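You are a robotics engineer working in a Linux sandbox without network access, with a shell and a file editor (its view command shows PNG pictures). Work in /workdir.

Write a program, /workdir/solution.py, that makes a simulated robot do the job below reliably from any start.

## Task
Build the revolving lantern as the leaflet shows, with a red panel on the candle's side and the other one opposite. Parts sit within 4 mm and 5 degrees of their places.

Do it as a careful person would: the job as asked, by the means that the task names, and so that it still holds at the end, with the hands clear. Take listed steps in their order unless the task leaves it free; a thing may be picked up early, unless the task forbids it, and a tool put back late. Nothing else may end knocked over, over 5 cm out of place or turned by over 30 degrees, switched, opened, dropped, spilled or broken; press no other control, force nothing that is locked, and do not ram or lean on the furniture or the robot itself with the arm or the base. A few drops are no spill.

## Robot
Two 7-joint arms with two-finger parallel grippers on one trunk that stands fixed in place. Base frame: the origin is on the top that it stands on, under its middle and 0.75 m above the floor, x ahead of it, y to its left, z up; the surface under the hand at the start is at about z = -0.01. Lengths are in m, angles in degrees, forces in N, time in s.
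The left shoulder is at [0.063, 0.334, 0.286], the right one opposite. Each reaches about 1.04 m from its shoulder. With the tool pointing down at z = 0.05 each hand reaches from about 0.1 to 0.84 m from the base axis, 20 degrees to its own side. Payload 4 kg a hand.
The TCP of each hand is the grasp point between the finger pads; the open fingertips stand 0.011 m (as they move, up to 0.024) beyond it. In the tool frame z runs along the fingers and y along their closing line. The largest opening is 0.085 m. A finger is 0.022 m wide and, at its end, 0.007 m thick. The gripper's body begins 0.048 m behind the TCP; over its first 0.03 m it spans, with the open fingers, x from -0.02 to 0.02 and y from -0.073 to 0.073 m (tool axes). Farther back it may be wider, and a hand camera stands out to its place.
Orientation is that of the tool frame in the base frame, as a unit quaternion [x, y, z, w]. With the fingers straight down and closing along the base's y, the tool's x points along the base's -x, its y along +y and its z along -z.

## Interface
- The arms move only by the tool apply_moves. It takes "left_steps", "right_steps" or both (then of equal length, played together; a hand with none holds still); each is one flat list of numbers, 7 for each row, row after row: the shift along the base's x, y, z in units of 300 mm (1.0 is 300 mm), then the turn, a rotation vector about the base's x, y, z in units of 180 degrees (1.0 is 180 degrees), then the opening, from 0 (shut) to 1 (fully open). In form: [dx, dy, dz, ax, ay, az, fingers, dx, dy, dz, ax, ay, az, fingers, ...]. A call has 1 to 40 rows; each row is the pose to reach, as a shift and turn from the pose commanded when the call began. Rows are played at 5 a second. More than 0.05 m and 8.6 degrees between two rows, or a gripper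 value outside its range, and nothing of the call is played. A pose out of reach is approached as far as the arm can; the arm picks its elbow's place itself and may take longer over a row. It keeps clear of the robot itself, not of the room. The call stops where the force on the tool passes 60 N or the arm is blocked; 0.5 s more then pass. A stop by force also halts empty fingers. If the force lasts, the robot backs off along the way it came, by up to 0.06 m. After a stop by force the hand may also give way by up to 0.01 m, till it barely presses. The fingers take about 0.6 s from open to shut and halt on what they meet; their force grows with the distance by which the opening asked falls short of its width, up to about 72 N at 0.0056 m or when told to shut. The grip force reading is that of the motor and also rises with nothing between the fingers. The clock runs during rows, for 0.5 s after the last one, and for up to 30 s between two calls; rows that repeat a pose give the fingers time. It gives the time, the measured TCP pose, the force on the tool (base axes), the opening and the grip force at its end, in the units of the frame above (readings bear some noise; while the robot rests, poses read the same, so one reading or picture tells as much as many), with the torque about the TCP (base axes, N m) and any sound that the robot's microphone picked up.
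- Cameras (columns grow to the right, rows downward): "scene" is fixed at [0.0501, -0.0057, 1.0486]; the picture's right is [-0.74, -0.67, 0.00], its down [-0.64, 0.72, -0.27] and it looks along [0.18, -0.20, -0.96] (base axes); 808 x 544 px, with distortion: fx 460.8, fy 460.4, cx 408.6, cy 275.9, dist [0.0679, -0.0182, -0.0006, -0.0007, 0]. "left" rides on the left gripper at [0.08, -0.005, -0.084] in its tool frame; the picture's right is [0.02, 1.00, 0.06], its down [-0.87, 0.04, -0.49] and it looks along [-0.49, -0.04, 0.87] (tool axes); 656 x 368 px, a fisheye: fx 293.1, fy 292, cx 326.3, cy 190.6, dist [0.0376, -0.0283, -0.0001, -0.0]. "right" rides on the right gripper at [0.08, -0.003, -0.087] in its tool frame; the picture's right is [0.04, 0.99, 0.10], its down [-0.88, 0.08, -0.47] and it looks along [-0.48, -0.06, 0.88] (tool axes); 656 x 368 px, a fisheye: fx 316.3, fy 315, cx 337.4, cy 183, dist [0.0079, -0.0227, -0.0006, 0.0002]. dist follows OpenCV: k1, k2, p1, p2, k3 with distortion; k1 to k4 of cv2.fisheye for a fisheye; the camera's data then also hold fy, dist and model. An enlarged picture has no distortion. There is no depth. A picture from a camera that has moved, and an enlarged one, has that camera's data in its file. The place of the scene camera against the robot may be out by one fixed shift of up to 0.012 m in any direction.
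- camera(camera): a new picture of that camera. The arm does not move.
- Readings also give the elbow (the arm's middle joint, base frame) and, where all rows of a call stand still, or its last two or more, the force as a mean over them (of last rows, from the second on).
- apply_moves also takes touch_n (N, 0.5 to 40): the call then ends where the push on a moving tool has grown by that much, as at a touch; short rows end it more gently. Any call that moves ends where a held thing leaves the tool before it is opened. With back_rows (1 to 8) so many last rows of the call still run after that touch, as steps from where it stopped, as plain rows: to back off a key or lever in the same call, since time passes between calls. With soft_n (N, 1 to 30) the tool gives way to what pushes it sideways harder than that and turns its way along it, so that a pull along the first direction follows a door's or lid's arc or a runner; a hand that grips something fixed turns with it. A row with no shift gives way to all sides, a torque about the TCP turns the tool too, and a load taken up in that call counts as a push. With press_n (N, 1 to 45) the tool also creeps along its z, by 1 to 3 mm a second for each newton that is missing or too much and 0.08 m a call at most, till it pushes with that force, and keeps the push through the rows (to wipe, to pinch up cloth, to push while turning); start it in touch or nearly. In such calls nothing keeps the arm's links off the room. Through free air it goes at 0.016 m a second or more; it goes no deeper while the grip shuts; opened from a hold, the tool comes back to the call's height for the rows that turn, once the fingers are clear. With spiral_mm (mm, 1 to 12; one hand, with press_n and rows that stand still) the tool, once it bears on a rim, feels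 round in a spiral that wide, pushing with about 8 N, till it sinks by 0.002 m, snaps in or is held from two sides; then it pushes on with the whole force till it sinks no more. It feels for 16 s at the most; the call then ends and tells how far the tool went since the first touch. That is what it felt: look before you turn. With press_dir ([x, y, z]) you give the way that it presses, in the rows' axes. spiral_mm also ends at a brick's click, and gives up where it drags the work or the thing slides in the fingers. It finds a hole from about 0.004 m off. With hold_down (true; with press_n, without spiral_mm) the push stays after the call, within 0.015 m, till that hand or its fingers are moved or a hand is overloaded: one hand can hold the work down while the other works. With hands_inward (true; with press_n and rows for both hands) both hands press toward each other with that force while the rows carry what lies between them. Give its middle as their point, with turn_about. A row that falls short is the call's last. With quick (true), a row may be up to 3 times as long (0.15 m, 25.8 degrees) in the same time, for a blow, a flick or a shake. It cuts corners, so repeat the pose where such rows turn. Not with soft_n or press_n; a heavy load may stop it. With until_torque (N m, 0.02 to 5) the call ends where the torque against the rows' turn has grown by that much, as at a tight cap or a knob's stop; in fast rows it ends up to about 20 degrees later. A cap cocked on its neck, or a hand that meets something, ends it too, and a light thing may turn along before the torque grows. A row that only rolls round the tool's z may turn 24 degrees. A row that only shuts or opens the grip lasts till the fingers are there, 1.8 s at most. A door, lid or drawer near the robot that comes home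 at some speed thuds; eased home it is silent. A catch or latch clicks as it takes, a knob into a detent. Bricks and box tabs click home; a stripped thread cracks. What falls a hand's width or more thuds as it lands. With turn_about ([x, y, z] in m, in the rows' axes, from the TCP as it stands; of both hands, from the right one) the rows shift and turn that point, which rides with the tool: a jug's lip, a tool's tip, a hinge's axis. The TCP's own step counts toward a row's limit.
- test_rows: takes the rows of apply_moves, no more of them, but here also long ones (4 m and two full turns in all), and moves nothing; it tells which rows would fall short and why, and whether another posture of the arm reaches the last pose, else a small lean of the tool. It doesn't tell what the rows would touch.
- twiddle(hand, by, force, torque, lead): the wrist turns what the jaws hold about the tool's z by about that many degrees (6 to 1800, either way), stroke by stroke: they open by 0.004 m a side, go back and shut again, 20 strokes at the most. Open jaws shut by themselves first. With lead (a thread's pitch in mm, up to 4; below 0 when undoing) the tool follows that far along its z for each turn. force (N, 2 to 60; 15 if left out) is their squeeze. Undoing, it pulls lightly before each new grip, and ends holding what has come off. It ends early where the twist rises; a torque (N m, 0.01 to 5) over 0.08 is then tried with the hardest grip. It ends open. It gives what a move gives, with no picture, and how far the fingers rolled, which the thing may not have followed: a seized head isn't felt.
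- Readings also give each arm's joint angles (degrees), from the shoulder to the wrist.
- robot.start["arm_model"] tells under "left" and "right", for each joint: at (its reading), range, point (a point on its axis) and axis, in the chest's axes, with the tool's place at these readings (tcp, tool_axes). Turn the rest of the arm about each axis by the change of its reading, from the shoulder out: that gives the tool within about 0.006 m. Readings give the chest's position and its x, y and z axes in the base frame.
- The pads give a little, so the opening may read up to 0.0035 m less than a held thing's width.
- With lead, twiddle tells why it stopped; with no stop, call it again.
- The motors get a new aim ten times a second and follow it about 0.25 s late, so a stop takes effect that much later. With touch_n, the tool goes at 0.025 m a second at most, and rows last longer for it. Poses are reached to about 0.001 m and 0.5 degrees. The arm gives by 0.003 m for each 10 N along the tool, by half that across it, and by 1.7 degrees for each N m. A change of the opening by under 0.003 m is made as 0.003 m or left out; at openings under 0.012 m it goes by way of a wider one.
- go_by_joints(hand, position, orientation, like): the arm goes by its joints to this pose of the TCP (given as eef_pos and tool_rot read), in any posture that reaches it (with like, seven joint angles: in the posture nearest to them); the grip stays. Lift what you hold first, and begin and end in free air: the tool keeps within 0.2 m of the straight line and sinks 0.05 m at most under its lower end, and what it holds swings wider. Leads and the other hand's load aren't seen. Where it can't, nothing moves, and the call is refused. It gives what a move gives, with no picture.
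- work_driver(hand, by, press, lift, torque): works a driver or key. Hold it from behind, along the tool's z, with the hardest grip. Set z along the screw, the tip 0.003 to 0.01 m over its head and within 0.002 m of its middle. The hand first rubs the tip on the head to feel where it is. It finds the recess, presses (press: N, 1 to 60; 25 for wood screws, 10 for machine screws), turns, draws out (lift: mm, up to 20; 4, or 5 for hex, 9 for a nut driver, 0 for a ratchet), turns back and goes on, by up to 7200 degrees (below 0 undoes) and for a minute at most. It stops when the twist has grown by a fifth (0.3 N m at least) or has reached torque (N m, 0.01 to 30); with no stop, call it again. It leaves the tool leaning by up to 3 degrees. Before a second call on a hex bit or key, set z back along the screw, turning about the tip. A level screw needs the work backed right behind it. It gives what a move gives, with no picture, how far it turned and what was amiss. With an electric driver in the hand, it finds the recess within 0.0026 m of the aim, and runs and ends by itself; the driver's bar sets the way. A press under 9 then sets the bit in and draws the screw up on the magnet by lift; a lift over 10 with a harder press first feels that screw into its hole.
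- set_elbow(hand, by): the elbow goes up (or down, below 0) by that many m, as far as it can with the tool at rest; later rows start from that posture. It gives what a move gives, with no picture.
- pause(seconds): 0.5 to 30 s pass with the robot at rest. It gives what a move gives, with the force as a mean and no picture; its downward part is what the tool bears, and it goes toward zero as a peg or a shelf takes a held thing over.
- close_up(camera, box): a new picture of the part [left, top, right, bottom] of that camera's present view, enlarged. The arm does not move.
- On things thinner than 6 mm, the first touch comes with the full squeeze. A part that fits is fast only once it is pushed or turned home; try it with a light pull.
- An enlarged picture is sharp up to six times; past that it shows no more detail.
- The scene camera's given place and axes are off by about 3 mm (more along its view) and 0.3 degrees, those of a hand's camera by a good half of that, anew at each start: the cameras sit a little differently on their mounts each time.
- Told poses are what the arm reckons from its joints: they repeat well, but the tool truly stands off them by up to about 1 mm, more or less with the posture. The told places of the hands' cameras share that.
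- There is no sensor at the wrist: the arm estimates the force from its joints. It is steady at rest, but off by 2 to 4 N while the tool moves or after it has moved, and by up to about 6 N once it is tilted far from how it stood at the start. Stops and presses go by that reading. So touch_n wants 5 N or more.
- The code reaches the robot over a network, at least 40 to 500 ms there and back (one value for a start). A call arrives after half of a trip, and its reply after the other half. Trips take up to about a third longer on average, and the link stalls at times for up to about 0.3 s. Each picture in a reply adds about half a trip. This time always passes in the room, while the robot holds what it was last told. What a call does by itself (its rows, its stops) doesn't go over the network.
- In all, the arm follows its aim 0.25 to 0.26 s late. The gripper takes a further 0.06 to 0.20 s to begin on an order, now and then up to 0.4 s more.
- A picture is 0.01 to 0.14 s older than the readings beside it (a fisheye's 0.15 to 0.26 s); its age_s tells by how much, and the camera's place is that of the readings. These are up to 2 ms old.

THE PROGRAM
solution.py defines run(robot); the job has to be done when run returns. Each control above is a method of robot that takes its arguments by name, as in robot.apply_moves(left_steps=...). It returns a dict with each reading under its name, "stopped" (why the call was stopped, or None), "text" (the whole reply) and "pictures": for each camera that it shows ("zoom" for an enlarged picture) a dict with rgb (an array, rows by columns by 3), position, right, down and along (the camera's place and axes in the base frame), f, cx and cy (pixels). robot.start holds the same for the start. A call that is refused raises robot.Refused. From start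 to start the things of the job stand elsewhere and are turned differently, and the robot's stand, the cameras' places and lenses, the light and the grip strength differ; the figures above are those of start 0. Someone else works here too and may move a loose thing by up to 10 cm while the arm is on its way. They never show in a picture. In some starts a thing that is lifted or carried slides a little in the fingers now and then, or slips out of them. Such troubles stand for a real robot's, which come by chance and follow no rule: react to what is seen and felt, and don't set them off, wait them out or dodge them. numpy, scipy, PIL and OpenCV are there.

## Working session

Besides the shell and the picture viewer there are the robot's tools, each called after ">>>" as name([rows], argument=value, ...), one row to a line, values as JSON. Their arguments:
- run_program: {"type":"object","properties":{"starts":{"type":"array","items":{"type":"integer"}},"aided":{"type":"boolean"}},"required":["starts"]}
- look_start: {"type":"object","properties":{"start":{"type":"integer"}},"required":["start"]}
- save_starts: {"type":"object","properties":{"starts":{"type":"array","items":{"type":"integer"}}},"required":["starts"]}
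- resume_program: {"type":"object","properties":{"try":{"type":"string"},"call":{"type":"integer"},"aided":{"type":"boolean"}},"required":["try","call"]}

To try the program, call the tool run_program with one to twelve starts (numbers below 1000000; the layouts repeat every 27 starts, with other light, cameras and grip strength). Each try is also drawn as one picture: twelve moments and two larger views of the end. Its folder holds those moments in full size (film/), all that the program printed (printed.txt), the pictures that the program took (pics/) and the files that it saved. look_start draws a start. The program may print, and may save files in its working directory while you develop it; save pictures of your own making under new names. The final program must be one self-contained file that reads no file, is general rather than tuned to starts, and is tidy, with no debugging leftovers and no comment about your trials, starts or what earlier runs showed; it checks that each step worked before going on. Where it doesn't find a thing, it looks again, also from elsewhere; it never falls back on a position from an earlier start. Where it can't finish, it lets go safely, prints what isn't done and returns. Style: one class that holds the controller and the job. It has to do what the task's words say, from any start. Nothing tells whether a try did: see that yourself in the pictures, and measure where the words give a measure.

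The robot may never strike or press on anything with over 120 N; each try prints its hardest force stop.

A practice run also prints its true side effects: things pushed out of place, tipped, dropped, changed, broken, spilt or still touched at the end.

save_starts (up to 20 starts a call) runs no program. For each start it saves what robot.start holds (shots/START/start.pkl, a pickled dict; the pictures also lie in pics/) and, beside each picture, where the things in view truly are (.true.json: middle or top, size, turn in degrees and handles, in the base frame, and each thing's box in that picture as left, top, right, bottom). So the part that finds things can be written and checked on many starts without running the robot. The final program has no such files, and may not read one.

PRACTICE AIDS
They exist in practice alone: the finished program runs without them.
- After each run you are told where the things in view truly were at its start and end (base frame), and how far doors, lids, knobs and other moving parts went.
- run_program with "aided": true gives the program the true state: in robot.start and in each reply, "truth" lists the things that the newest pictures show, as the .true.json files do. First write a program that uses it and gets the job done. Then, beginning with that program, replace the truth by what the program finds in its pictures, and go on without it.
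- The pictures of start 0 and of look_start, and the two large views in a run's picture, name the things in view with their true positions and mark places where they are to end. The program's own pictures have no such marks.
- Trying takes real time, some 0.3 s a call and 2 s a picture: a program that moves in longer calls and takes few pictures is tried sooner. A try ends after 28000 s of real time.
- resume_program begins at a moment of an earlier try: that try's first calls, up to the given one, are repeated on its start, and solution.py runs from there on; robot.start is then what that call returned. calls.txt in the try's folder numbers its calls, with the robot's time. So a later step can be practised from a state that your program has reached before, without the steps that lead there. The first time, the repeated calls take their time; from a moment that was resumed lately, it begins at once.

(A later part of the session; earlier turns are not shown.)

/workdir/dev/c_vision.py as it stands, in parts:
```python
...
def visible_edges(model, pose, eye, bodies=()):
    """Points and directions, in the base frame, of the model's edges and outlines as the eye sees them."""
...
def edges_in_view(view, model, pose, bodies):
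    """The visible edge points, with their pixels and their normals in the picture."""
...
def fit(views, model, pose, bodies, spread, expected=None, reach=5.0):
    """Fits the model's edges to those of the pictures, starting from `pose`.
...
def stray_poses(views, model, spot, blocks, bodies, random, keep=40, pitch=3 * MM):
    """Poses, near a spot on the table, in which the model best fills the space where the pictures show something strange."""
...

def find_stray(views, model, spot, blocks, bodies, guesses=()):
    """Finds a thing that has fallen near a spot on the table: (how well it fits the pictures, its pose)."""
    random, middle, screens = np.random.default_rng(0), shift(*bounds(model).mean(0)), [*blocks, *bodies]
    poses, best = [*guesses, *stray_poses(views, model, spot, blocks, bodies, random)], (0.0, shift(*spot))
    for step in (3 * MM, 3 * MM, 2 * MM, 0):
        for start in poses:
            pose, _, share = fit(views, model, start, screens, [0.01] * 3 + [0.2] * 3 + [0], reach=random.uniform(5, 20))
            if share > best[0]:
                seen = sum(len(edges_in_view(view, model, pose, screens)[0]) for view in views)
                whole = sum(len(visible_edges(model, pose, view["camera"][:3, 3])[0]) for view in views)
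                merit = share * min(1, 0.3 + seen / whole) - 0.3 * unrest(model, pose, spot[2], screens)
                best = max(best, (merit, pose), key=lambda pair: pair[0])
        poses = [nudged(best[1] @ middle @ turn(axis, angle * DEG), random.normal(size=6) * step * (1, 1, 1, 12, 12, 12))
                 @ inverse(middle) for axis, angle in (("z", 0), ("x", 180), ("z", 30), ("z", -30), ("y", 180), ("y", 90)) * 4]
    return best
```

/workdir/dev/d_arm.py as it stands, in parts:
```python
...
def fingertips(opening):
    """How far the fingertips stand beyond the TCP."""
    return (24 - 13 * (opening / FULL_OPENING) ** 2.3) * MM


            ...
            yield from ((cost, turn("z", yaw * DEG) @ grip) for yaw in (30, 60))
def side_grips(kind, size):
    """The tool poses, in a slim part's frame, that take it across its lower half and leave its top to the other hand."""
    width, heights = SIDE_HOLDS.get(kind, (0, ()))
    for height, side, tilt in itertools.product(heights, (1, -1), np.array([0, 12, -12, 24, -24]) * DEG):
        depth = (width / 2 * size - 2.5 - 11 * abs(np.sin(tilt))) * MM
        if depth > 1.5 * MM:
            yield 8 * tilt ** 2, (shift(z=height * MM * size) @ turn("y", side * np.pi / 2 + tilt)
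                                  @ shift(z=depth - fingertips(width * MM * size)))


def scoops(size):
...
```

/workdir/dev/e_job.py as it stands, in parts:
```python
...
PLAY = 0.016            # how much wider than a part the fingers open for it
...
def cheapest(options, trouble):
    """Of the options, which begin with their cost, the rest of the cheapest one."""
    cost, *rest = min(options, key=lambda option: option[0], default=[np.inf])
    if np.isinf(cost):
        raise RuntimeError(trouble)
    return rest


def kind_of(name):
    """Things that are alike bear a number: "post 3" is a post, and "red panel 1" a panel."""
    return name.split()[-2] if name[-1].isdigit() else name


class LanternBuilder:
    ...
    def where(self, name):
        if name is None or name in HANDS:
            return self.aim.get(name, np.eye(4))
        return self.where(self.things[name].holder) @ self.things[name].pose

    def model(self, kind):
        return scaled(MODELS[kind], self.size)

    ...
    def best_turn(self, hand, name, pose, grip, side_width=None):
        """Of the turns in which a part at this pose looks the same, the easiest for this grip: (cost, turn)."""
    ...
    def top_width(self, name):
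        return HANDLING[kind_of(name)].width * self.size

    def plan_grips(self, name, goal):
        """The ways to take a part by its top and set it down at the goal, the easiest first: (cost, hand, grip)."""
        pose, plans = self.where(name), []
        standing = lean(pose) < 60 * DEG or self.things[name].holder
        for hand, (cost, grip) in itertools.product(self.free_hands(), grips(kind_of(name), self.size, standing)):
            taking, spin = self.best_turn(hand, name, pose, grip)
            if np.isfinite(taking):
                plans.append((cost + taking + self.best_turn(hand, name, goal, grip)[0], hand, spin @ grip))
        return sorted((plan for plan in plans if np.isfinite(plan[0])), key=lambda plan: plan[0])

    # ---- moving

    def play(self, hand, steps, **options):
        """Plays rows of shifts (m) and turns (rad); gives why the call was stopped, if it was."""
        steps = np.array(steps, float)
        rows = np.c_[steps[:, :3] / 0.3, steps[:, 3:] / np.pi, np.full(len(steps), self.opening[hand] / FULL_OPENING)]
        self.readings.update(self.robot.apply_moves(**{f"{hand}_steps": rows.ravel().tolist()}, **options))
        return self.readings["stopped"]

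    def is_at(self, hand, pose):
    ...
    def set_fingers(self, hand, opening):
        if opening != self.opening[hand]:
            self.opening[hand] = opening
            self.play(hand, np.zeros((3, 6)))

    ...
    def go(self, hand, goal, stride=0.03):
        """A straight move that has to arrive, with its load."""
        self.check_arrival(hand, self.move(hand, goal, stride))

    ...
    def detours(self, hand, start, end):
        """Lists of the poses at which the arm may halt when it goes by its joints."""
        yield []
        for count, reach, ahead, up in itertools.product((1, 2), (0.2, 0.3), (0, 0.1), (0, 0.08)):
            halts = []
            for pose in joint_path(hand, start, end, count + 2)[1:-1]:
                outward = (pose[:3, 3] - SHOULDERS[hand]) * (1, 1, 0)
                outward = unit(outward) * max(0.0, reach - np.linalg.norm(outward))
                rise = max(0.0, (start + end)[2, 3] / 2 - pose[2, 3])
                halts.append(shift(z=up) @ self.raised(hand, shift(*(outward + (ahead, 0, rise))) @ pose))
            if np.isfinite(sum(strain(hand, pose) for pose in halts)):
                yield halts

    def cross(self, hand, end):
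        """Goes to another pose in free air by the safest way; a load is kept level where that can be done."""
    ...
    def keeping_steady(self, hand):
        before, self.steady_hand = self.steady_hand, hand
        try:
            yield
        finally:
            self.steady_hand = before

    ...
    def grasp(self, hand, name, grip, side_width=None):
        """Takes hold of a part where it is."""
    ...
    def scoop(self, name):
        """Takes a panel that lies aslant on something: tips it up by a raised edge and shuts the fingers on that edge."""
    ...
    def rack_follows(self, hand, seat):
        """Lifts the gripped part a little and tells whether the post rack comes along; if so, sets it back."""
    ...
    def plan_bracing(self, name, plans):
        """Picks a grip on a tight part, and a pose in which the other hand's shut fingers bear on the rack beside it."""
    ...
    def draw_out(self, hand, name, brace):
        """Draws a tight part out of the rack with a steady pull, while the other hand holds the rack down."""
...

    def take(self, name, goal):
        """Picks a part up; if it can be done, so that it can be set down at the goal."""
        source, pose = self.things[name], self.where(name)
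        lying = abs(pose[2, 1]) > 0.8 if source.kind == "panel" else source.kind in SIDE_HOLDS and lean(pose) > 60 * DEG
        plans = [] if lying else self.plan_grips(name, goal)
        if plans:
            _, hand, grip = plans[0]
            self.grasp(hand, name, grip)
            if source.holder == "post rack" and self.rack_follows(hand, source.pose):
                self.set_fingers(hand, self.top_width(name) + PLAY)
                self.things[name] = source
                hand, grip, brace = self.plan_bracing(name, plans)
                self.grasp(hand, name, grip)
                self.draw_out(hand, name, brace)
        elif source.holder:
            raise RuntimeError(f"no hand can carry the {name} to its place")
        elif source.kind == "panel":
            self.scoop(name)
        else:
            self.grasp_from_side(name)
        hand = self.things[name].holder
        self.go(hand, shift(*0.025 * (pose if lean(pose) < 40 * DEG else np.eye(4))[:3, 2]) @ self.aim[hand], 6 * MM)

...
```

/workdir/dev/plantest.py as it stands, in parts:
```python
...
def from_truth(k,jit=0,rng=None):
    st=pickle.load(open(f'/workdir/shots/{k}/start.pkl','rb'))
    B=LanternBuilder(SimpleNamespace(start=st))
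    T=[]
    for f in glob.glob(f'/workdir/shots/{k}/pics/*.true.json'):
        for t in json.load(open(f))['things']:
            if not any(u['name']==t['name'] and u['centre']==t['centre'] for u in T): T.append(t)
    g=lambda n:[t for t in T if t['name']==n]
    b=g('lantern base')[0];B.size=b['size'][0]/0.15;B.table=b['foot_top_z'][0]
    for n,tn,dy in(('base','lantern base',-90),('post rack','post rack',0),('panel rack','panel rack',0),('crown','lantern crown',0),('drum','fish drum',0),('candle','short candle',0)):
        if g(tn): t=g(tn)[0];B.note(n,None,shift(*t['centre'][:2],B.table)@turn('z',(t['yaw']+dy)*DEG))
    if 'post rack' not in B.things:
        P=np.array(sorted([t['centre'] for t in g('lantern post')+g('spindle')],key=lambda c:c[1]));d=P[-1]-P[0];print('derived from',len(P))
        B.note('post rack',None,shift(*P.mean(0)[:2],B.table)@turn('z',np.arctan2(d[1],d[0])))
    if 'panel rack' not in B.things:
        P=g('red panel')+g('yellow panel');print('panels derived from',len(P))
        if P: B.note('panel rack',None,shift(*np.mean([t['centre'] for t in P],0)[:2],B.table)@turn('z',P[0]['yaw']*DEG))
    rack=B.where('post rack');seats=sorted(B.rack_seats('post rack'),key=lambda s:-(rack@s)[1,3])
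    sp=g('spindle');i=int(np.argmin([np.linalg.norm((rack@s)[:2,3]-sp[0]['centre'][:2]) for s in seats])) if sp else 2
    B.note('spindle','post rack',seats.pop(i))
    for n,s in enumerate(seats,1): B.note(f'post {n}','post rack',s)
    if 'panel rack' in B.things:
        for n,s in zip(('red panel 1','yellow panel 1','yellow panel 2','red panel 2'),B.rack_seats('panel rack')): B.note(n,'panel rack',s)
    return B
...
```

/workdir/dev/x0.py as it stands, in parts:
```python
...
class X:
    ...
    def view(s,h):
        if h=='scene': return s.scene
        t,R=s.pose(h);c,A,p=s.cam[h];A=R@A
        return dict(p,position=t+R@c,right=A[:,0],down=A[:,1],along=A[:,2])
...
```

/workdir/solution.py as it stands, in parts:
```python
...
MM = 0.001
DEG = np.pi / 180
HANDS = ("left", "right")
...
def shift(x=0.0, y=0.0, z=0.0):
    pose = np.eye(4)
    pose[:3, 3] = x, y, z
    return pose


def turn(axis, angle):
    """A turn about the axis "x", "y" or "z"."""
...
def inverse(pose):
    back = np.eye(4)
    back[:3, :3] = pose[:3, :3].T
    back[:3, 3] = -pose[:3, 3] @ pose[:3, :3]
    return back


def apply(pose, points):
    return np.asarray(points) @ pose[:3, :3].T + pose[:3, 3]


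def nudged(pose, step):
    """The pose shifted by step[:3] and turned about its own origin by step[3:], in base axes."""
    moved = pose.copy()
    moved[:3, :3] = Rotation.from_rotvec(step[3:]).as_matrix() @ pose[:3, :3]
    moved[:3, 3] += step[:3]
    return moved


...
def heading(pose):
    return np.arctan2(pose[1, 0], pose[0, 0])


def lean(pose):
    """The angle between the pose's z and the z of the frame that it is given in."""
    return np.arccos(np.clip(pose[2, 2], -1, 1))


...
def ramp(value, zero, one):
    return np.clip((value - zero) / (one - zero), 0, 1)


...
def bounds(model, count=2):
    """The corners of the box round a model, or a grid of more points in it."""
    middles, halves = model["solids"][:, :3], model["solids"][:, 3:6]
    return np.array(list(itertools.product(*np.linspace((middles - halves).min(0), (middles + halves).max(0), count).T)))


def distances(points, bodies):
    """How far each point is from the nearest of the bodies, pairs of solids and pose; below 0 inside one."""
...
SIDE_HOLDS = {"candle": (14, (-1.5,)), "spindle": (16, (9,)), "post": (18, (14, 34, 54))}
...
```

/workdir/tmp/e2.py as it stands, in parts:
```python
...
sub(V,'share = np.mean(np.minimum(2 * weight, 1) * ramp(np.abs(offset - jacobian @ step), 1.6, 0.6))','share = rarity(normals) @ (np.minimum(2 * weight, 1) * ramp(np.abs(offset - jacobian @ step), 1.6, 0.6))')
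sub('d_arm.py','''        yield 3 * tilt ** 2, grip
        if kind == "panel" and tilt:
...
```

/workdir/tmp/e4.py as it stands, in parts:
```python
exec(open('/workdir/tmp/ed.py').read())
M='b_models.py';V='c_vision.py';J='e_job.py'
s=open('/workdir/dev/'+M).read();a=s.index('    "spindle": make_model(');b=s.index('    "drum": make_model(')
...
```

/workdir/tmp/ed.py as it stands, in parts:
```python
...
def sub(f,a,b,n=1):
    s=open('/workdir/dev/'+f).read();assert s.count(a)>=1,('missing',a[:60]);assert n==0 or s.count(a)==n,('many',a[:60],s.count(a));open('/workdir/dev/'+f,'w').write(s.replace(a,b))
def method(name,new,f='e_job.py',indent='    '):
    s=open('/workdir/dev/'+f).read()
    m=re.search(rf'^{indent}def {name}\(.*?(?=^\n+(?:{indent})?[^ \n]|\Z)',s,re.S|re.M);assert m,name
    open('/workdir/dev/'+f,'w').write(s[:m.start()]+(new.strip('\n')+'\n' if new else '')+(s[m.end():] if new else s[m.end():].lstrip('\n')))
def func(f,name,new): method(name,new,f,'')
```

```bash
    T=min([t for v in views for t in _LOG['views'][v['id']]['truth'] or [] if t['name'].endswith(kind_of(nm))],key=lambda t:np.linalg.norm(c-t['centre']),default=None)
    _LOG.setdefault('strays',[]).append(dict(views=[v['id'] for v in views],args=pickle.loads(pickle.dumps(a)),res=r,name=nm,known=[apply(_B[0].where(n),bounds(a[0]).mean(0)) for n in _B[0].things if kind_of(n)==kind_of(nm)]))
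    _say(f"   stray#{len(_LOG['strays'])-1} v{views[0]['id']} {nm} merit {r[0]:.2f} lean {lean(r[1])/DEG:.0f}",*([T.get('tilt'),np.rint((c-T['centre'])*1000)] if T else []));return r
def _fmt(v):''')
sub('debug.py'," recover take'"," recover take scoop hand_over grasp_from_side search'")
sub('sum.py',"        elif ' draw_out '","        elif 'stray#' in l: out.append('S'+w[1][5:]+'('+' '.join(l.split('merit')[1].replace('lean','').replace('. ',' ').replace('.]',']').split())+')')\n        elif w[1:2] in(['scoop'],['hand_over'],['grasp_from_side']): out.append(w[1][:5].upper())\n        elif ' draw_out '")
sub('sum.py',"t='!'+' '.join(w[3:])","t='!slip' if 'slipped' in l else '!'+' '.join(w[3:])")
sub('sum.py',"if m[2] in('fit_held','refit','fit_seated','calibrate'):","if m[2]=='fit_held':\n                H=sh.setdefault('h',[]);H.append((float(m[4])-0.04*len(H),m,dd,rr))\n                if len(H)<3: continue\n                _,m,dd,rr=max(sh.pop('h'),key=lambda x:x[0])\n            if m[2] in('fit_held','refit','fit_seated','calibrate','hand_over') and not(m[2]=='fit_seated' and float(m[4])<0.35):")
E
cat > tmp/main_drop.py <<'E'
    B.survey();rng=np.random.default_rng(int(B.size*1e7))
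    for name,seat in list(B.steps()):
        if name in('post 1','post 4','yellow panel 1','red panel 2') or (kind_of(name) in('panel','crown') and 0): continue
        _DROP[:]=[name,rng.uniform(0.12,0.4)]
        if kind_of(name) in('panel','crown'):
            B.insert=lambda hand,name,*a,home=B.things[name]: LanternBuilder.insert(B,hand,name,home.holder,home.pose) if home.holder else None
        try: B.build_in(name,seat)
        except RuntimeError as e:
            print(name,e);_DROP.clear();B.things.pop(name,0)
            for h in HANDS: B.park(h);B.set_fingers(h,0.085)
E
./mk.sh "$(cat tmp/main_drop.py)"; sed -i 's/tries=8/tries=4/; s/print(f"{trouble}; trying again")/pass/; s/key=lambda spot: np.linalg.norm(spot - last\[:2, 3\])))/key=lambda spot: np.linalg.norm(spot - last[:2, 3])))[:2]/' solution.py
export OMP_NUM_THREADS=1 OPENBLAS_NUM_THREADS=1; sed -i 's/return dict(hand=hand)/return dict(hand=hand,tool=s.aim[hand])/' dev/dry.py
cat > dev/dry2.py <<'E'
# dry run of the recovery on the poses found in run 018
exec(open('/workdir/dev/dry.py').read().split("\nif __name__")[0])
exec(open('/workdir/dev/drops.py').read().split('\n',1)[1].split("if __name__")[0])
_match=match
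for L,d,t in dropped(sys.argv[1]):
    if t is None: continue
    vs=[getview(L,i) for i in d['views']];name=d['name']
    for v in vs: v['fingers']=[v['fingers']]
    B=dry(0,0);seat=dict(B.steps())[name];B.things=pickle.loads(d['things']);B.size=vs[0]['size'];B.table=vs[0]['table'];m=B.model(kind_of(name))
    al=dict(zip(B.things,B.bodies()));blocks=[al.pop(n) for n in('base','post rack','panel rack')];t0=time.time();match=_match
    sh,P=find_stray(vs,m,np.r_[d['last'][:2,3],B.table],blocks,[*al.values(),STAND]);e=(apply(P,bounds(m).mean(0))-t['centre'])*1000
    B.note(name,None,P);match=lambda v,m,p,*a:(p[0],1,1);t1=time.time();B.grasping=True;B.check_load=lambda h:0
    def shut(h,n,p,w=None): B.set_fingers(h,0.);B.readings[h+'_gripper_width']=B.robot.w[h]=w or B.top_width(n);B.note(n,h,inverse(B.aim[h])@p,w)
    B.shut_on=shut
    try:
        for h in HANDS: B.park(h)
        B.take(name,B.where('base')@seat)
        if B.things[name].side_width: B.notes.append('side');B.hand_over(name,B.where('base')@seat)
        B.insert(B.things[name].holder,name,'base',seat)
    except RuntimeError as x: B.notes.append('FAIL '+str(x))
    print(L['run'][-2:],name,'%.2f'%sh,np.rint(e),round(lean(P)/DEG),t['tilt'],round(t1-t0),round(time.time()-t1),*B.notes,flush=True)
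E
(python3 dev/dry2.py '018_start3[034]' > tmp/d0.txt 2>&1 & (python3 dev/dry2.py '018_start[23]7'; python3 dev/dry2.py '018_start40') > tmp/d1.txt 2>&1; wait); cat tmp/d0.txt tmp/d1.txt
```

```text
derived from 5
30 candle 0.65 [ 0. -3.  1.] 89 90 5 7 ca:l13 side
derived from 5
30 spindle 0.02 [-175. -166.  139.] 32 29 5 4 sp:r-20
derived from 5
30 drum 0.40 [-4. -8. 19.] 48 0 5 4 dr:l-24
derived from 5
30 post 2 0.72 [ 1. -0.  3.] 93 90 5 0 FAIL no hand gets at the post 2
derived from 5
30 post 3 0.48 [-122.  149.   59.] 168 90 5 0 FAIL no hand gets at the post 3
derived from 5
30 yellow panel 2 0.83 [ 2. -0.  2.] 77 77 5 2 side FAIL the left hand finds no free way
derived from 5
30 crown 0.95 [ 0. -1. -1.] 0 0 7 1 cr:r-12
derived from 5
33 candle 0.71 [ 1.  0. -0.] 93 89 5 6 ca:r9 side
derived from 5
33 drum 0.74 [0. 1. 3.] 1 0 5 3 dr:l25
derived from 5
33 post 2 0.75 [1. 2. 1.] 91 90 5 3 po:l11 side FAIL the right hand finds no free way
derived from 5
33 post 3 0.63 [-110.  -20.  -32.] 91 90 5 0 FAIL no hand gets at the post 3
derived from 5
33 yellow panel 2 0.91 [-0.  1. -5.] 94 96 5 3 J[167   8 409  45] side (J) J[ 37  11 334 101] FAIL the left hand does not get at the yellow panel 2
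derived from 5
33 red panel 1 0.86 [171. -87.  -9.] 95 86 5 3 J[162   8 412  44] side (J) J[ 38  11 333 100] FAIL the left hand does not get at the red panel 1
derived from 5
33 crown 0.98 [-1. -0.  0.] 0 0 6 2 cr:r12
derived from 5
34 candle 0.61 [ 0. -3.  6.] 150 90 5 6 ca:r-48 side
derived from 5
34 drum 0.83 [-0.  1.  3.] 5 0 5 4 dr:r8
derived from 5
34 post 2 0.58 [ 0. -1.  2.] 1 1 5 1 po:r12
derived from 5
34 post 3 0.63 [-0.  1. -1.] 90 90 5 3 po:r-12 side FAIL the left hand does not get at the post 3
derived from 5
34 yellow panel 2 0.84 [-7.  0.  2.] 106 105 5 2 side FAIL the left hand does not get at the yellow panel 2
derived from 5
34 crown 0.87 [-0. -1.  0.] 10 10 6 2 cr:r2
derived from 5
27 candle 0.52 [-0.  0.  0.] 100 90 5 1 FAIL no hand gets at the candle
derived from 5
27 spindle 0.47 [ -0. -35.  42.] 18 90 5 4 sp:l30
derived from 5
27 drum 0.33 [ 2.  3. 11.] 103 0 6 0 FAIL no hand gets at the drum
derived from 5
27 post 2 0.12 [14. 60. 15.] 2 90 5 1 po:r-12
derived from 5
27 yellow panel 2 0.89 [ 1. -1. -1.] 105 105 5 3 J[110  11 602 133] side FAIL the left hand finds no free way
derived from 5
27 red panel 1 0.59 [-6. -0. 14.] 65 66 5 2 side (J) (J) FAIL the left hand finds no free way
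derived from 5
27 crown 0.98 [ 2. -1.  1.] 0 0 6 1 cr:r12
derived from 5
37 candle 0.65 [-0.  2.  1.] 109 90 5 5 ca:l7 side FAIL the right hand finds no free way
derived from 5
37 spindle 0.62 [-5. -1. -1.] 90 90 5 5 sp:l-11 side
derived from 5
37 drum 0.35 [ -0. -12.   7.] 121 0 5 2 J[124  10 154 154] dr:l63
derived from 5
37 post 2 0.63 [ 0. -1. -0.] 0 0 5 1 po:r-0
derived from 5
37 post 3 0.68 [-49. -39.  18.] 74 90 5 3 po:r-5 side
derived from 5
37 yellow panel 2 0.80 [-0.  1.  1.] 75 104 5 4 J[104  11 564 134] side (J) (J)
derived from 5
37 red panel 1 0.82 [ 0. -1.  3.] 109 72 5 3 side (J) (J)
derived from 5
40 candle 0.71 [-3.  2. -1.] 93 90 5 6 ca:l-9 side
derived from 5
40 drum 0.73 [-1. -0.  3.] 8 0 5 4 dr:l4
derived from 5
40 post 2 0.46 [-0. -2.  1.] 12 13 5 1 po:l-34
derived from 5
40 red panel 1 0.61 [ 51. -34.  -9.] 171 20 5 2 side
derived from 5
40 crown 0.99 [-0. -1. -0.] 0 0 6 2 cr:r-12
```

```bash
cd /workdir && python3 - <<'E'
exec(open('tmp/ed.py').read())
func('c_vision.py','unrest','''
def standoffs(model, pose, table, bodies):
    """The model's edge points, how high each is over the table, and how far from anything."""
    points, radii = apply(pose, model["edges"][:, :3]), np.abs(model["edges"][:, 6]) * np.sin(lean(pose))
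    return points, points[:, 2] - table - radii, np.minimum(points[:, 2] - table, distances(points, bodies)) - radii


def unrest(model, pose, table, bodies):
    """How far a thing at this pose is from resting: 0 if it does, more if it floats, is sunk in or would tip."""
    points, heights, rooms = standoffs(model, pose, table, bodies)
    feet = cv2.convexHull((points[rooms < max(rooms.min(), 0) + 3 * MM, :2] / MM).astype(np.float32))
    overhang = -cv2.pointPolygonTest(feet, (points[:, :2].mean(0) / MM).tolist(), True) * MM
    return (ramp(rooms.min(), 3 * MM, 0.015) + ramp(heights.min(), -2 * MM, -0.01) + ramp((rooms < -2 * MM).mean(), 0.2, 0.7)
            + 0.25 * ramp(overhang, 2 * MM, 6 * MM))


def level_poses(model, pose, table, bodies):
    """The poses near this one in which the model stands or lies level on what is under it."""
    middle = bounds(model).mean(0)
    lying = turn("z", np.arctan2(pose[1, 2], pose[0, 2])) @ turn("y", np.pi / 2) @ turn("z", np.pi / 2)
    for attitude in (turn("z", heading(pose)), lying):
        level = shift(*apply(pose, middle)) @ shift(z=0.02) @ attitude @ shift(*-middle)
        for _ in range(6):
            level[2, 3] -= standoffs(model, level, table, bodies)[2].min()
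        yield level
''')
func('c_vision.py','find_stray','''
def find_stray(views, model, spot, blocks, bodies, guesses=()):
    """Finds a thing that has fallen near a spot on the table: (how well it fits the pictures, its pose)."""
    random, middle, screens = np.random.default_rng(0), shift(*bounds(model).mean(0)), [*blocks, *bodies]
    poses, best = [*guesses, *stray_poses(views, model, spot, blocks, bodies, random)], (0.0, shift(*spot))
    for step in (3 * MM, 2 * MM, 0):
        starts = [(pose, False) for pose in poses]
        starts += [(level, True) for pose in poses for level in level_poses(model, pose, spot[2], blocks)]
        for start, is_level in starts:
            spread = [0.01, 0.01, 0.7 * MM, 0, 0, 0.2, 0] if is_level else [0.01] * 3 + [0.2] * 3 + [0]
            near = [body for body in screens if distances(apply(start, bounds(model)), [body]).min() < 0.08]
            pose, _, share = fit(views, model, start, near, spread, reach=random.uniform(5, 20))
            merit = share * (1 + 0.08 * is_level)
            if merit > best[0]:
                seen = sum(len(edges_in_view(view, model, pose, screens)[0]) for view in views)
                whole = sum(len(visible_edges(model, pose, view["camera"][:3, 3])[0]) for view in views)
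                merit = merit * min(1, 0.3 + seen / whole) - 0.3 * unrest(model, pose, spot[2], screens)
                best = max(best, (merit, pose), key=lambda pair: pair[0])
        poses = [nudged(best[1] @ middle @ turn(axis, angle * DEG), random.normal(size=6) * step * (1, 1, 1, 12, 12, 12))
                 @ inverse(middle) for axis, angle in (("z", 0), ("x", 180), ("z", 30), ("z", -30), ("y", 180), ("y", 90)) * 3]
    return best
''')
sub('c_vision.py','keep=40','keep=30')
J='e_job.py'
sub(J,'''            if np.isfinite(taking):
                plans.append((cost + taking + self.best_turn(hand, name, goal, grip)[0], hand, spin @ grip))
''','''            if np.isfinite(taking):
                with self.keeping_steady(None):
                    plans.append((cost + taking + self.best_turn(hand, name, goal, grip)[0], hand, spin @ grip))
''')
sub(J,'''                yield halts
''','''                yield halts
        yield [self.rest[hand]]
''')
func('d_arm.py','side_grips','''
def side_grips(kind, size):
    """The tool poses, in a slim part's frame, that take it across its lower half and leave its top to the other hand."""
    width, heights = SIDE_HOLDS[kind]
    for height, side, tilt, short in itertools.product(heights, (1, -1), np.array([0, 12, -12, 24, -24]) * DEG, (2.5, 5)):
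        depth = (width / 2 * size - short - 11 * abs(np.sin(tilt))) * MM
        if depth > 1.5 * MM:
            yield 8 * tilt ** 2 + 0.6 * short, (shift(z=height * MM * size) @ turn("y", side * np.pi / 2 + tilt)
                                                @ shift(z=depth - fingertips(width * MM * size)))
''')
method('grasp_from_side','')
sub(J,'''    # ---- moving
''','''    def plan_side_grips(self, name):
        """The ways to take a slim part from the side, the easiest first: (cost, hand, grip, width)."""
        kind, plans = kind_of(name), []
        width = SIDE_HOLDS[kind][0] * MM * self.size
        for hand, (cost, grip) in itertools.product(HANDS, side_grips(kind, self.size)):
            taking, spin = self.best_turn(hand, name, self.where(name), grip, width)
            plans.append((cost + taking, hand, spin @ grip, width))
        return sorted((plan for plan in plans if np.isfinite(plan[0])), key=lambda plan: plan[0])

    # ---- moving
''')
method('take','''
    def take(self, name, goal):
        """Picks a part up: by its top, so that it can be set down at the goal, or from the side if it lies."""
        source, pose = self.things[name], self.where(name)
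        if source.kind == "panel" and abs(pose[2, 1]) > 0.8:
            self.scoop(name)
        elif source.kind in SIDE_HOLDS and lean(pose) > 60 * DEG and (plans := self.plan_side_grips(name)):
            _, hand, grip, width = plans[0]
            self.grasp(hand, name, grip, width)
        else:
            plans = self.plan_grips(name, goal)
            hand, grip = cheapest(plans, f"no hand can carry the {name} to its place")
            self.grasp(hand, name, grip)
            if source.holder == "post rack" and self.rack_follows(hand, source.pose):
                self.set_fingers(hand, self.top_width(name) + PLAY)
                self.things[name] = source
                hand, grip, brace = self.plan_bracing(name, plans)
                self.grasp(hand, name, grip)
                self.draw_out(hand, name, brace)
        hand = self.things[name].holder
        self.go(hand, shift(*0.025 * (pose if lean(pose) < 40 * DEG else np.eye(4))[:3, 2]) @ self.aim[hand], 6 * MM)
''')
E
cat > tmp/testdrop.sh <<'E'
./mk.sh "$(cat tmp/main_drop.py)"; sed -i 's/tries=8/tries=4/; s/print(f"{trouble}; trying again")/pass/; s/key=lambda spot: np.linalg.norm(spot - last\[:2, 3\])))/key=lambda spot: np.linalg.norm(spot - last[:2, 3])))[:2]/' solution.py
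E
bash tmp/testdrop.sh; sed -i "s/;print('derived from',len(P))//; s/;print('panels derived from',len(P))//" dev/plantest.py
export OMP_NUM_THREADS=1 OPENBLAS_NUM_THREADS=1;(python3 dev/dry2.py '018_start3[034]' > tmp/d0.txt 2>&1 & (python3 dev/dry2.py '018_start[23]7'; python3 dev/dry2.py '018_start40') > tmp/d1.txt 2>&1; wait); cat tmp/d0.txt tmp/d1.txt | grep -v crown
```

```text
30 candle 0.69 [ 0. -3.  0.] 90 90 4 6 ca:l12 side J[ 81  -5  68 222]
30 spindle 0.16 [-171. -172.  -52.] 90 29 5 8 sp:l12 side (J) (J)
30 drum 0.77 [-2. -2. -1.] 0 0 4 5 dr:l24
30 post 2 0.77 [ 2.  0. -0.] 90 90 5 1 FAIL no hand can carry the post 2 to its place
30 post 3 0.48 [-121.  150.   63.] 165 90 5 3 po:r-52 side (J)
30 yellow panel 2 0.83 [ 2. -0.  2.] 77 77 5 2 side FAIL the left hand finds no free way
33 candle 0.76 [ 1.  0. -0.] 90 89 4 7 ca:r-0 side
33 drum 0.81 [ 0.  0. -0.] 0 0 6 3 dr:l24
33 post 2 0.83 [ 2.  2. -0.] 90 90 6 3 po:l-0 side FAIL no hand gets a view
33 post 3 0.60 [-110.  -20.  -33.] 90 90 6 1 FAIL no hand can carry the post 3 to its place
33 yellow panel 2 0.91 [-0.  1. -5.] 94 96 5 4 J[167   8 408  45] side (J) J[138  11 425  87] (J) (J) (J)
33 red panel 1 0.86 [171. -87.  -9.] 95 86 5 3 J[162   8 412  44] side (J) J[141  11 428  87] (J)
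34 candle 0.56 [ 0. -1.  0.] 90 90 5 6 ca:r-0 side
34 drum 0.88 [-0.  0. -0.] 0 0 5 4 dr:r12
34 post 2 0.61 [ 0. -1. -5.] 0 1 5 1 po:r12
34 post 3 0.68 [-1.  1. -0.] 90 90 5 3 po:r-12 side
34 yellow panel 2 0.81 [-2. -1.  1.] 98 105 5 4 side
27 candle 0.56 [-0. -3. -0.] 90 90 5 1 FAIL no hand can carry the candle to its place
27 spindle 0.46 [  1. -34.  42.] 20 90 5 4 sp:l32
27 drum 0.80 [ 1. -2. -0.] 0 0 5 4 dr:r12
27 post 2 0.28 [182. 228. -28.] 89 90 5 3 po:l-12 side
27 yellow panel 2 0.89 [ 1. -1. -1.] 105 105 5 3 J[106  12 564 139] side FAIL the left hand finds no free way
27 red panel 1 0.68 [  6.   4. -23.] 90 66 5 1 FAIL no finger gets under the red panel 1
37 candle 0.69 [ 0.  2. -0.] 90 90 4 6 ca:r12 side
37 spindle 0.59 [ 1. -1. -1.] 90 90 5 3 sp:l0 side (J) FAIL no hand gets a view
37 drum 0.82 [ 0. -3. -1.] 0 0 4 5 dr:l24
37 post 2 0.67 [ 0. -2. -5.] 0 0 6 1 po:r-0
37 post 3 0.68 [-49. -39.  18.] 74 90 5 4 po:r-5 side
37 yellow panel 2 0.80 [-0.  1.  1.] 105 104 5 4 J[107  11 564 171] side FAIL the left hand finds no free way
37 red panel 1 0.81 [ 0. -1.  4.] 71 72 6 1 FAIL no finger gets under the red panel 1
40 candle 0.74 [ 1. -0. -1.] 90 90 4 6 ca:l-12 side J[ 82  -5  50 222]
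40 drum 0.80 [ -2.  -2. -14.] 172 0 5 0 FAIL no hand can carry the drum to its place
40 post 2 0.46 [-1. -2.  2.] 13 13 6 1 po:l-34
40 red panel 1 0.68 [ 52. -34.  -9.] 171 20 5 0 FAIL no hand can carry the red panel 1 to its place
```

```bash
cd /workdir && ls && wc -l dev/*.py && cat mk.sh && cat dev/a_geom.py dev/b_models.py
```

```text
__pycache__
dev
dev_bak015
dev_bak017
mk.sh
pics
runs
shots
solution.py
start0
tmp
    84 dev/a_geom.py
   158 dev/b_models.py
    33 dev/bundle.py
   343 dev/c_vision.py
     6 dev/colview.py
    10 dev/crop.py
   148 dev/d_arm.py
    80 dev/debug.py
    18 dev/drops.py
    66 dev/dry.py
    21 dev/dry2.py
   868 dev/e_job.py
    16 dev/findtest.py
    22 dev/ik0.py
    46 dev/lib.py
    17 dev/loctest.py
    38 dev/plantest.py
    31 dev/replay.py
    10 dev/show.py
    29 dev/sum.py
    64 dev/x0.py
  2108 total
#!/bin/bash
# usage: mk.sh final | mk.sh 'python body of MAIN(B)'
cd /workdir; cat dev/[a-z]_*.py > solution.py
if [ "$1" != final ]; then cat dev/debug.py >> solution.py; printf 'def MAIN(B):\n%s\n' "${1:-    B.run()}" >> solution.py; fi
python3 -m py_compile solution.py
"""Builds the revolving lantern: spindle and candle, drum, posts, panels, crown.

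Every part has a small model of edges and solids. The hand cameras find a part by its colour,
and fitting the model's edges to an enlarged picture gives its pose, on the table or in the hand.
"""
import itertools
from contextlib import contextmanager, suppress
from types import SimpleNamespace

import cv2
import numpy as np
from scipy.linalg import block_diag
from scipy.spatial.transform import Rotation

MM = 0.001
DEG = np.pi / 180
HANDS = ("left", "right")
OTHER = {"left": "right", "right": "left"}
QUADRANTS = ((1, 1), (-1, 1), (-1, -1), (1, -1))


# ---------------------------------------------------------------- poses (4 x 4 matrices)

def shift(x=0.0, y=0.0, z=0.0):
    pose = np.eye(4)
    pose[:3, 3] = x, y, z
    return pose


def turn(axis, angle):
    """A turn about the axis "x", "y" or "z"."""
    i, j = {"x": (1, 2), "y": (2, 0), "z": (0, 1)}[axis]
    pose = np.eye(4)
    pose[i, i] = pose[j, j] = np.cos(angle)
    pose[j, i] = np.sin(angle)
    pose[i, j] = -pose[j, i]
    return pose


def inverse(pose):
    back = np.eye(4)
    back[:3, :3] = pose[:3, :3].T
    back[:3, 3] = -pose[:3, 3] @ pose[:3, :3]
    return back


def apply(pose, points):
    return np.asarray(points) @ pose[:3, :3].T + pose[:3, 3]


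def nudged(pose, step):
    """The pose shifted by step[:3] and turned about its own origin by step[3:], in base axes."""
    moved = pose.copy()
    moved[:3, :3] = Rotation.from_rotvec(step[3:]).as_matrix() @ pose[:3, :3]
    moved[:3, 3] += step[:3]
    return moved


def step_between(start, end):
    spin = Rotation.from_matrix(end[:3, :3] @ start[:3, :3].T).as_rotvec()
    return np.r_[end[:3, 3] - start[:3, 3], spin]


def heading(pose):
    return np.arctan2(pose[1, 0], pose[0, 0])


def lean(pose):
    """The angle between the pose's z and the z of the frame that it is given in."""
    return np.arccos(np.clip(pose[2, 2], -1, 1))


def upright(pose):
    return lean(pose) < 3 * DEG


def unit(vectors):
    return vectors / np.maximum(np.linalg.norm(vectors, axis=-1, keepdims=True), 1e-12)


def ramp(value, zero, one):
    return np.clip((value - zero) / (one - zero), 0, 1)


# ---------------------------------------------------------------- models of the parts (mm)
# An edge point is (x, y, z, its direction, radius); with a radius it stands for the outline of a
# rod round that line. A solid is (its middle, its half sizes, 1 for an upright cylinder or 0 for a box).

CORNER = 56.1       # the posts' places, from the middle of the base
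CUP = 21            # the candle cup's place along the base's x
DECK = 28           # the height of the base and of the post rack


def line(start, end, pitch=3.0, radius=0.0):
    start, end = np.array(start, float), np.array(end, float)
    count = max(2, int(np.linalg.norm(end - start) / pitch))
    places = start + (end - start) * (np.arange(count)[:, None] + 0.75) / (count + 0.5)
    return np.c_[places, np.tile([*unit(end - start), radius], (count, 1))]


def rectangle(half_x, half_y, z, x=0, y=0, pitch=3.0):
    corners = [(x + i * half_x, y + j * half_y, z) for i, j in QUADRANTS]
    return np.vstack([line(corners[k - 1], corners[k], pitch) for k in range(4)])


def uprights(half_x, half_y, low, high, pitch=3.0):
    return np.vstack([line((i * half_x, j * half_y, low), (i * half_x, j * half_y, high), pitch) for i, j in QUADRANTS])


def circle(radius, z, x=0, pitch=1.5, rounding=0.0):
    angle = np.linspace(0, 2 * np.pi, int(2 * np.pi * radius / pitch), endpoint=False)
    cos, sin, one = np.cos(angle), np.sin(angle), np.ones_like(angle)
    return np.c_[x + (radius - rounding) * cos, (radius - rounding) * sin, (z - rounding) * one,
                 sin, -cos, 0 * one, rounding * one]


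def rod(radius, low, high, pitch=1.5):
    return np.vstack([line((0, 0, low), (0, 0, high), pitch, side * radius) for side in (1, -1)])


def box(half_x, half_y, low, high, x=0, y=0):
    return [x, y, (low + high) / 2, half_x, half_y, (high - low) / 2, 0]


def cylinder(radius, low, high, x=0, y=0):
    return [x, y, (low + high) / 2, radius, radius, (high - low) / 2, 1]


def scaled(model, factor):
    return {"edges": model["edges"] * (factor, factor, factor, 1, 1, 1, factor), "solids": model["solids"] * (*[factor] * 6, 1)}


def make_solids(*solids):
    return np.array(solids) * (*[MM] * 6, 1)


def make_model(edges, solids):
    return scaled({"edges": np.vstack(edges), "solids": np.array(solids)}, MM)


def joined(model, other, pose):
    """The model together with another one that stands on it, turned by whole right angles."""
    edges, solids = other["edges"].copy(), other["solids"].copy()
    edges[:, :3], edges[:, 3:6] = apply(pose, edges[:, :3]), edges[:, 3:6] @ pose[:3, :3].T
    solids[:, :3], solids[:, 3:6] = apply(pose, solids[:, :3]), solids[:, 3:6] @ np.abs(pose[:3, :3].T)
    return {"edges": np.vstack([model["edges"], edges]), "solids": np.vstack([model["solids"], solids])}


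def bounds(model, count=2):
    """The corners of the box round a model, or a grid of more points in it."""
    middles, halves = model["solids"][:, :3], model["solids"][:, 3:6]
    return np.array(list(itertools.product(*np.linspace((middles - halves).min(0), (middles + halves).max(0), count).T)))


def distances(points, bodies):
    """How far each point is from the nearest of the bodies, pairs of solids and pose; below 0 inside one."""
    least = np.full(len(points), np.inf)
    for solids, pose in bodies:
        away = np.abs(apply(inverse(pose), points)[:, None] - solids[:, :3])
        is_round = solids[:, 6] > 0
        away[:, is_round, 0], away[:, is_round, 1] = np.hypot(away[:, is_round, 0], away[:, is_round, 1]), 0
        away -= solids[:, 3:6]
        least = np.minimum(least, (np.linalg.norm(np.maximum(away, 0), axis=2) + np.minimum(away.max(2), 0)).min(1))
    return least


MODELS = {
    "base": make_model(
        [rectangle(75, 75, DECK), rectangle(75, 75, 0, pitch=8), circle(5.5, DECK),
         circle(10.4, DECK + 10, CUP), circle(7.45, DECK + 8.7, CUP),
         *(rectangle(5.8, 5.8, DECK, i * CORNER, j * CORNER, 2.5) for i, j in QUADRANTS)],
        [box(75, 75, 0, DECK), cylinder(10.4, DECK, DECK + 8.7, CUP)]),
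    "post rack": make_model([rectangle(125, 30, DECK, pitch=2), rectangle(125, 30, 0, pitch=6)], [box(125, 30, 0, DECK)]),
    "panel rack": make_model([rectangle(65, 80, 24, pitch=2), rectangle(65, 80, 0, pitch=6)], [box(65, 80, 0, 24)]),
    "candle": make_model(
        [rod(7, 1, 30.5, 1), circle(7, 0, pitch=1), circle(7, 31.6, pitch=1), rod(0.6, 32, 35, 0.5)],
        [cylinder(7, 0, 31.6), cylinder(0.6, 31.6, 35.5)]),
    "spindle": make_model(
        [rod(8, 1, 18, 1), circle(8, 0, pitch=1), rod(2, 24, 64, 2), rod(5, -19, -1),
         circle(5, -20.4, pitch=0.8), circle(3.6, -22, pitch=0.8)],
        [cylinder(3.6, -22, 0), cylinder(5, -20.4, 22), cylinder(8, 0, 19), cylinder(2, 22, 70)]),
    "drum": make_model(
        [circle(36, 0, pitch=2), circle(36, 32, pitch=3), rod(36, 2, 30, 3), rod(7, 37, 50, 1),
         circle(7, 54, pitch=1, rounding=3)],
        [cylinder(36, 0, 32), cylinder(7, 32, 51), cylinder(4, 51, 54)]),
    "post": make_model(
        [uprights(9, 9, 0, 110, 5), uprights(9, 2.4, 0, 104, 8), uprights(2.4, 9, 0, 104, 8),
         uprights(4, 4, 111, 119, 2), uprights(5.5, 5.5, -19, 0, 2), rectangle(2, 2, 125, pitch=1.2),
         *(line((9 * i, 9 * j, z), (x * i, y * j, z), 1.1)
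           for i, j in QUADRANTS for x, y in ((9, 4.4), (4.4, 9)) for z in (0, 110))],
        [box(5.5, 5.5, -22, 0), box(9, 9, 0, 110), box(4, 4, 110, 119), box(2, 2, 119, 125)]),
    "panel": make_model(
        [rectangle(51, 1.8, 108), rectangle(51, 1.8, 0), uprights(51, 1.8, 0, 108),
         *(line((x, -1.2, z), (x, 1.2, z), 0.3) for x in (-51, 51) for z in (0, 108))],
        [box(51, 1.8, 0, 108)]),
    "crown": make_model(
        [rectangle(72, 72, 8), rectangle(72, 72, 0, pitch=6),
         *(rectangle(20, 20, 8, 26 * i, 26 * j, 4) for i, j in QUADRANTS),
         *(rectangle(5, 5, 8, i * CORNER, j * CORNER, 2.5) for i, j in QUADRANTS)],
        [*(box(72, half, 0, 8, y=at) for half, at in ((13, -59), (6, 0), (13, 59))),
         *(box(half, 72, 0, 8, x=at) for half, at in ((13, -59), (6, 0), (13, 59))), cylinder(11.7, 8, 40)]),
}

# The light side faces of the fully open finger pads, in the tool frame.
PADS = make_model([*(line((11, side * y, -24), (11, side * y, 4), 1.5) for side in (1, -1) for y in (44, 49.1)),
                   *(line((11, side * 44.8, z), (11, side * 48.3, z), 0.3) for side in (1, -1) for z in (-26.5, 7.6))],
                  [box(11, 2.5, -26.5, 7.6, y=side * 46.55) for side in (1, -1)])

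# How each kind of part is handled (mm): the width that is gripped, the height on the part down to which
# the pads reach, the heights over its seat at which it first meets it and from which the seat guides it,
# and in how many turns it looks the same.
HANDLING = {kind: SimpleNamespace(width=width * MM, pad_end=pad_end * MM, entry=entry * MM, guided=guided * MM, symmetry=symmetry)
            for kind, (width, pad_end, entry, guided, symmetry) in {
                "candle": (14, 13.5, 10, 4, 24), "spindle": (4, 46, 22, 12, 24), "drum": (14, 38.5, 37, 5, 24),
                "post": (18, 86, 22, 12, 4), "panel": (3.6, 84, 125, 14, 2), "crown": (23.5, 13, 15, 5, 4)}.items()}

# Where a slim part that has fallen over can be taken from the side (mm): its width there, and heights on it.
SIDE_HOLDS = {"candle": (14, (-1.5,)), "spindle": (16, (9,)), "post": (18, (14, 34, 54))}

TABLE, WARM, RED, GOLD, WHITE = range(5)


def colouring(period, colour, inside, outside):
    """How a thing looks on the table: the same after `period` degrees, with probes (x, y, z, colour) on and round it."""
    probes = [np.c_[edge[:, :3] * MM, np.full(len(edge), shade)] for shade, edges in ((colour, inside), (TABLE, outside))
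              for edge in edges]
    return period, np.vstack(probes)


COLOURINGS = {
    "base": colouring(90, RED, [rectangle(68, 68, DECK, pitch=30), rectangle(36, 36, DECK, pitch=24)],
                      [rectangle(92, 92, 14, pitch=36)]),
    "post rack": colouring(180, WARM, [rectangle(118, 23, DECK, pitch=22)],
                           [rectangle(140, 45, 14, pitch=40), *(line((x, -30, DECK), (x, 30, DECK), 10) for x in (-142, 142))]),
    "panel rack": colouring(180, WARM, [rectangle(59, 73, 24, pitch=22)], [rectangle(80, 95, 12, pitch=28)]),
    "crown": colouring(90, RED, [rectangle(59, 59, 8, pitch=20)],
                       [rectangle(84, 84, 4, pitch=40), *(rectangle(8, 8, 4, 28 * i, 28 * j, 16) for i, j in QUADRANTS)]),
    "drum": colouring(0, GOLD, [circle(28, 33, pitch=10), circle(16, 33, pitch=10)], [circle(54, 16, pitch=18)]),
    "candle": colouring(0, WHITE, [circle(3.5, 32, pitch=2.7)], [circle(15, 26, pitch=9), circle(26, 16, pitch=14)]),
}
```

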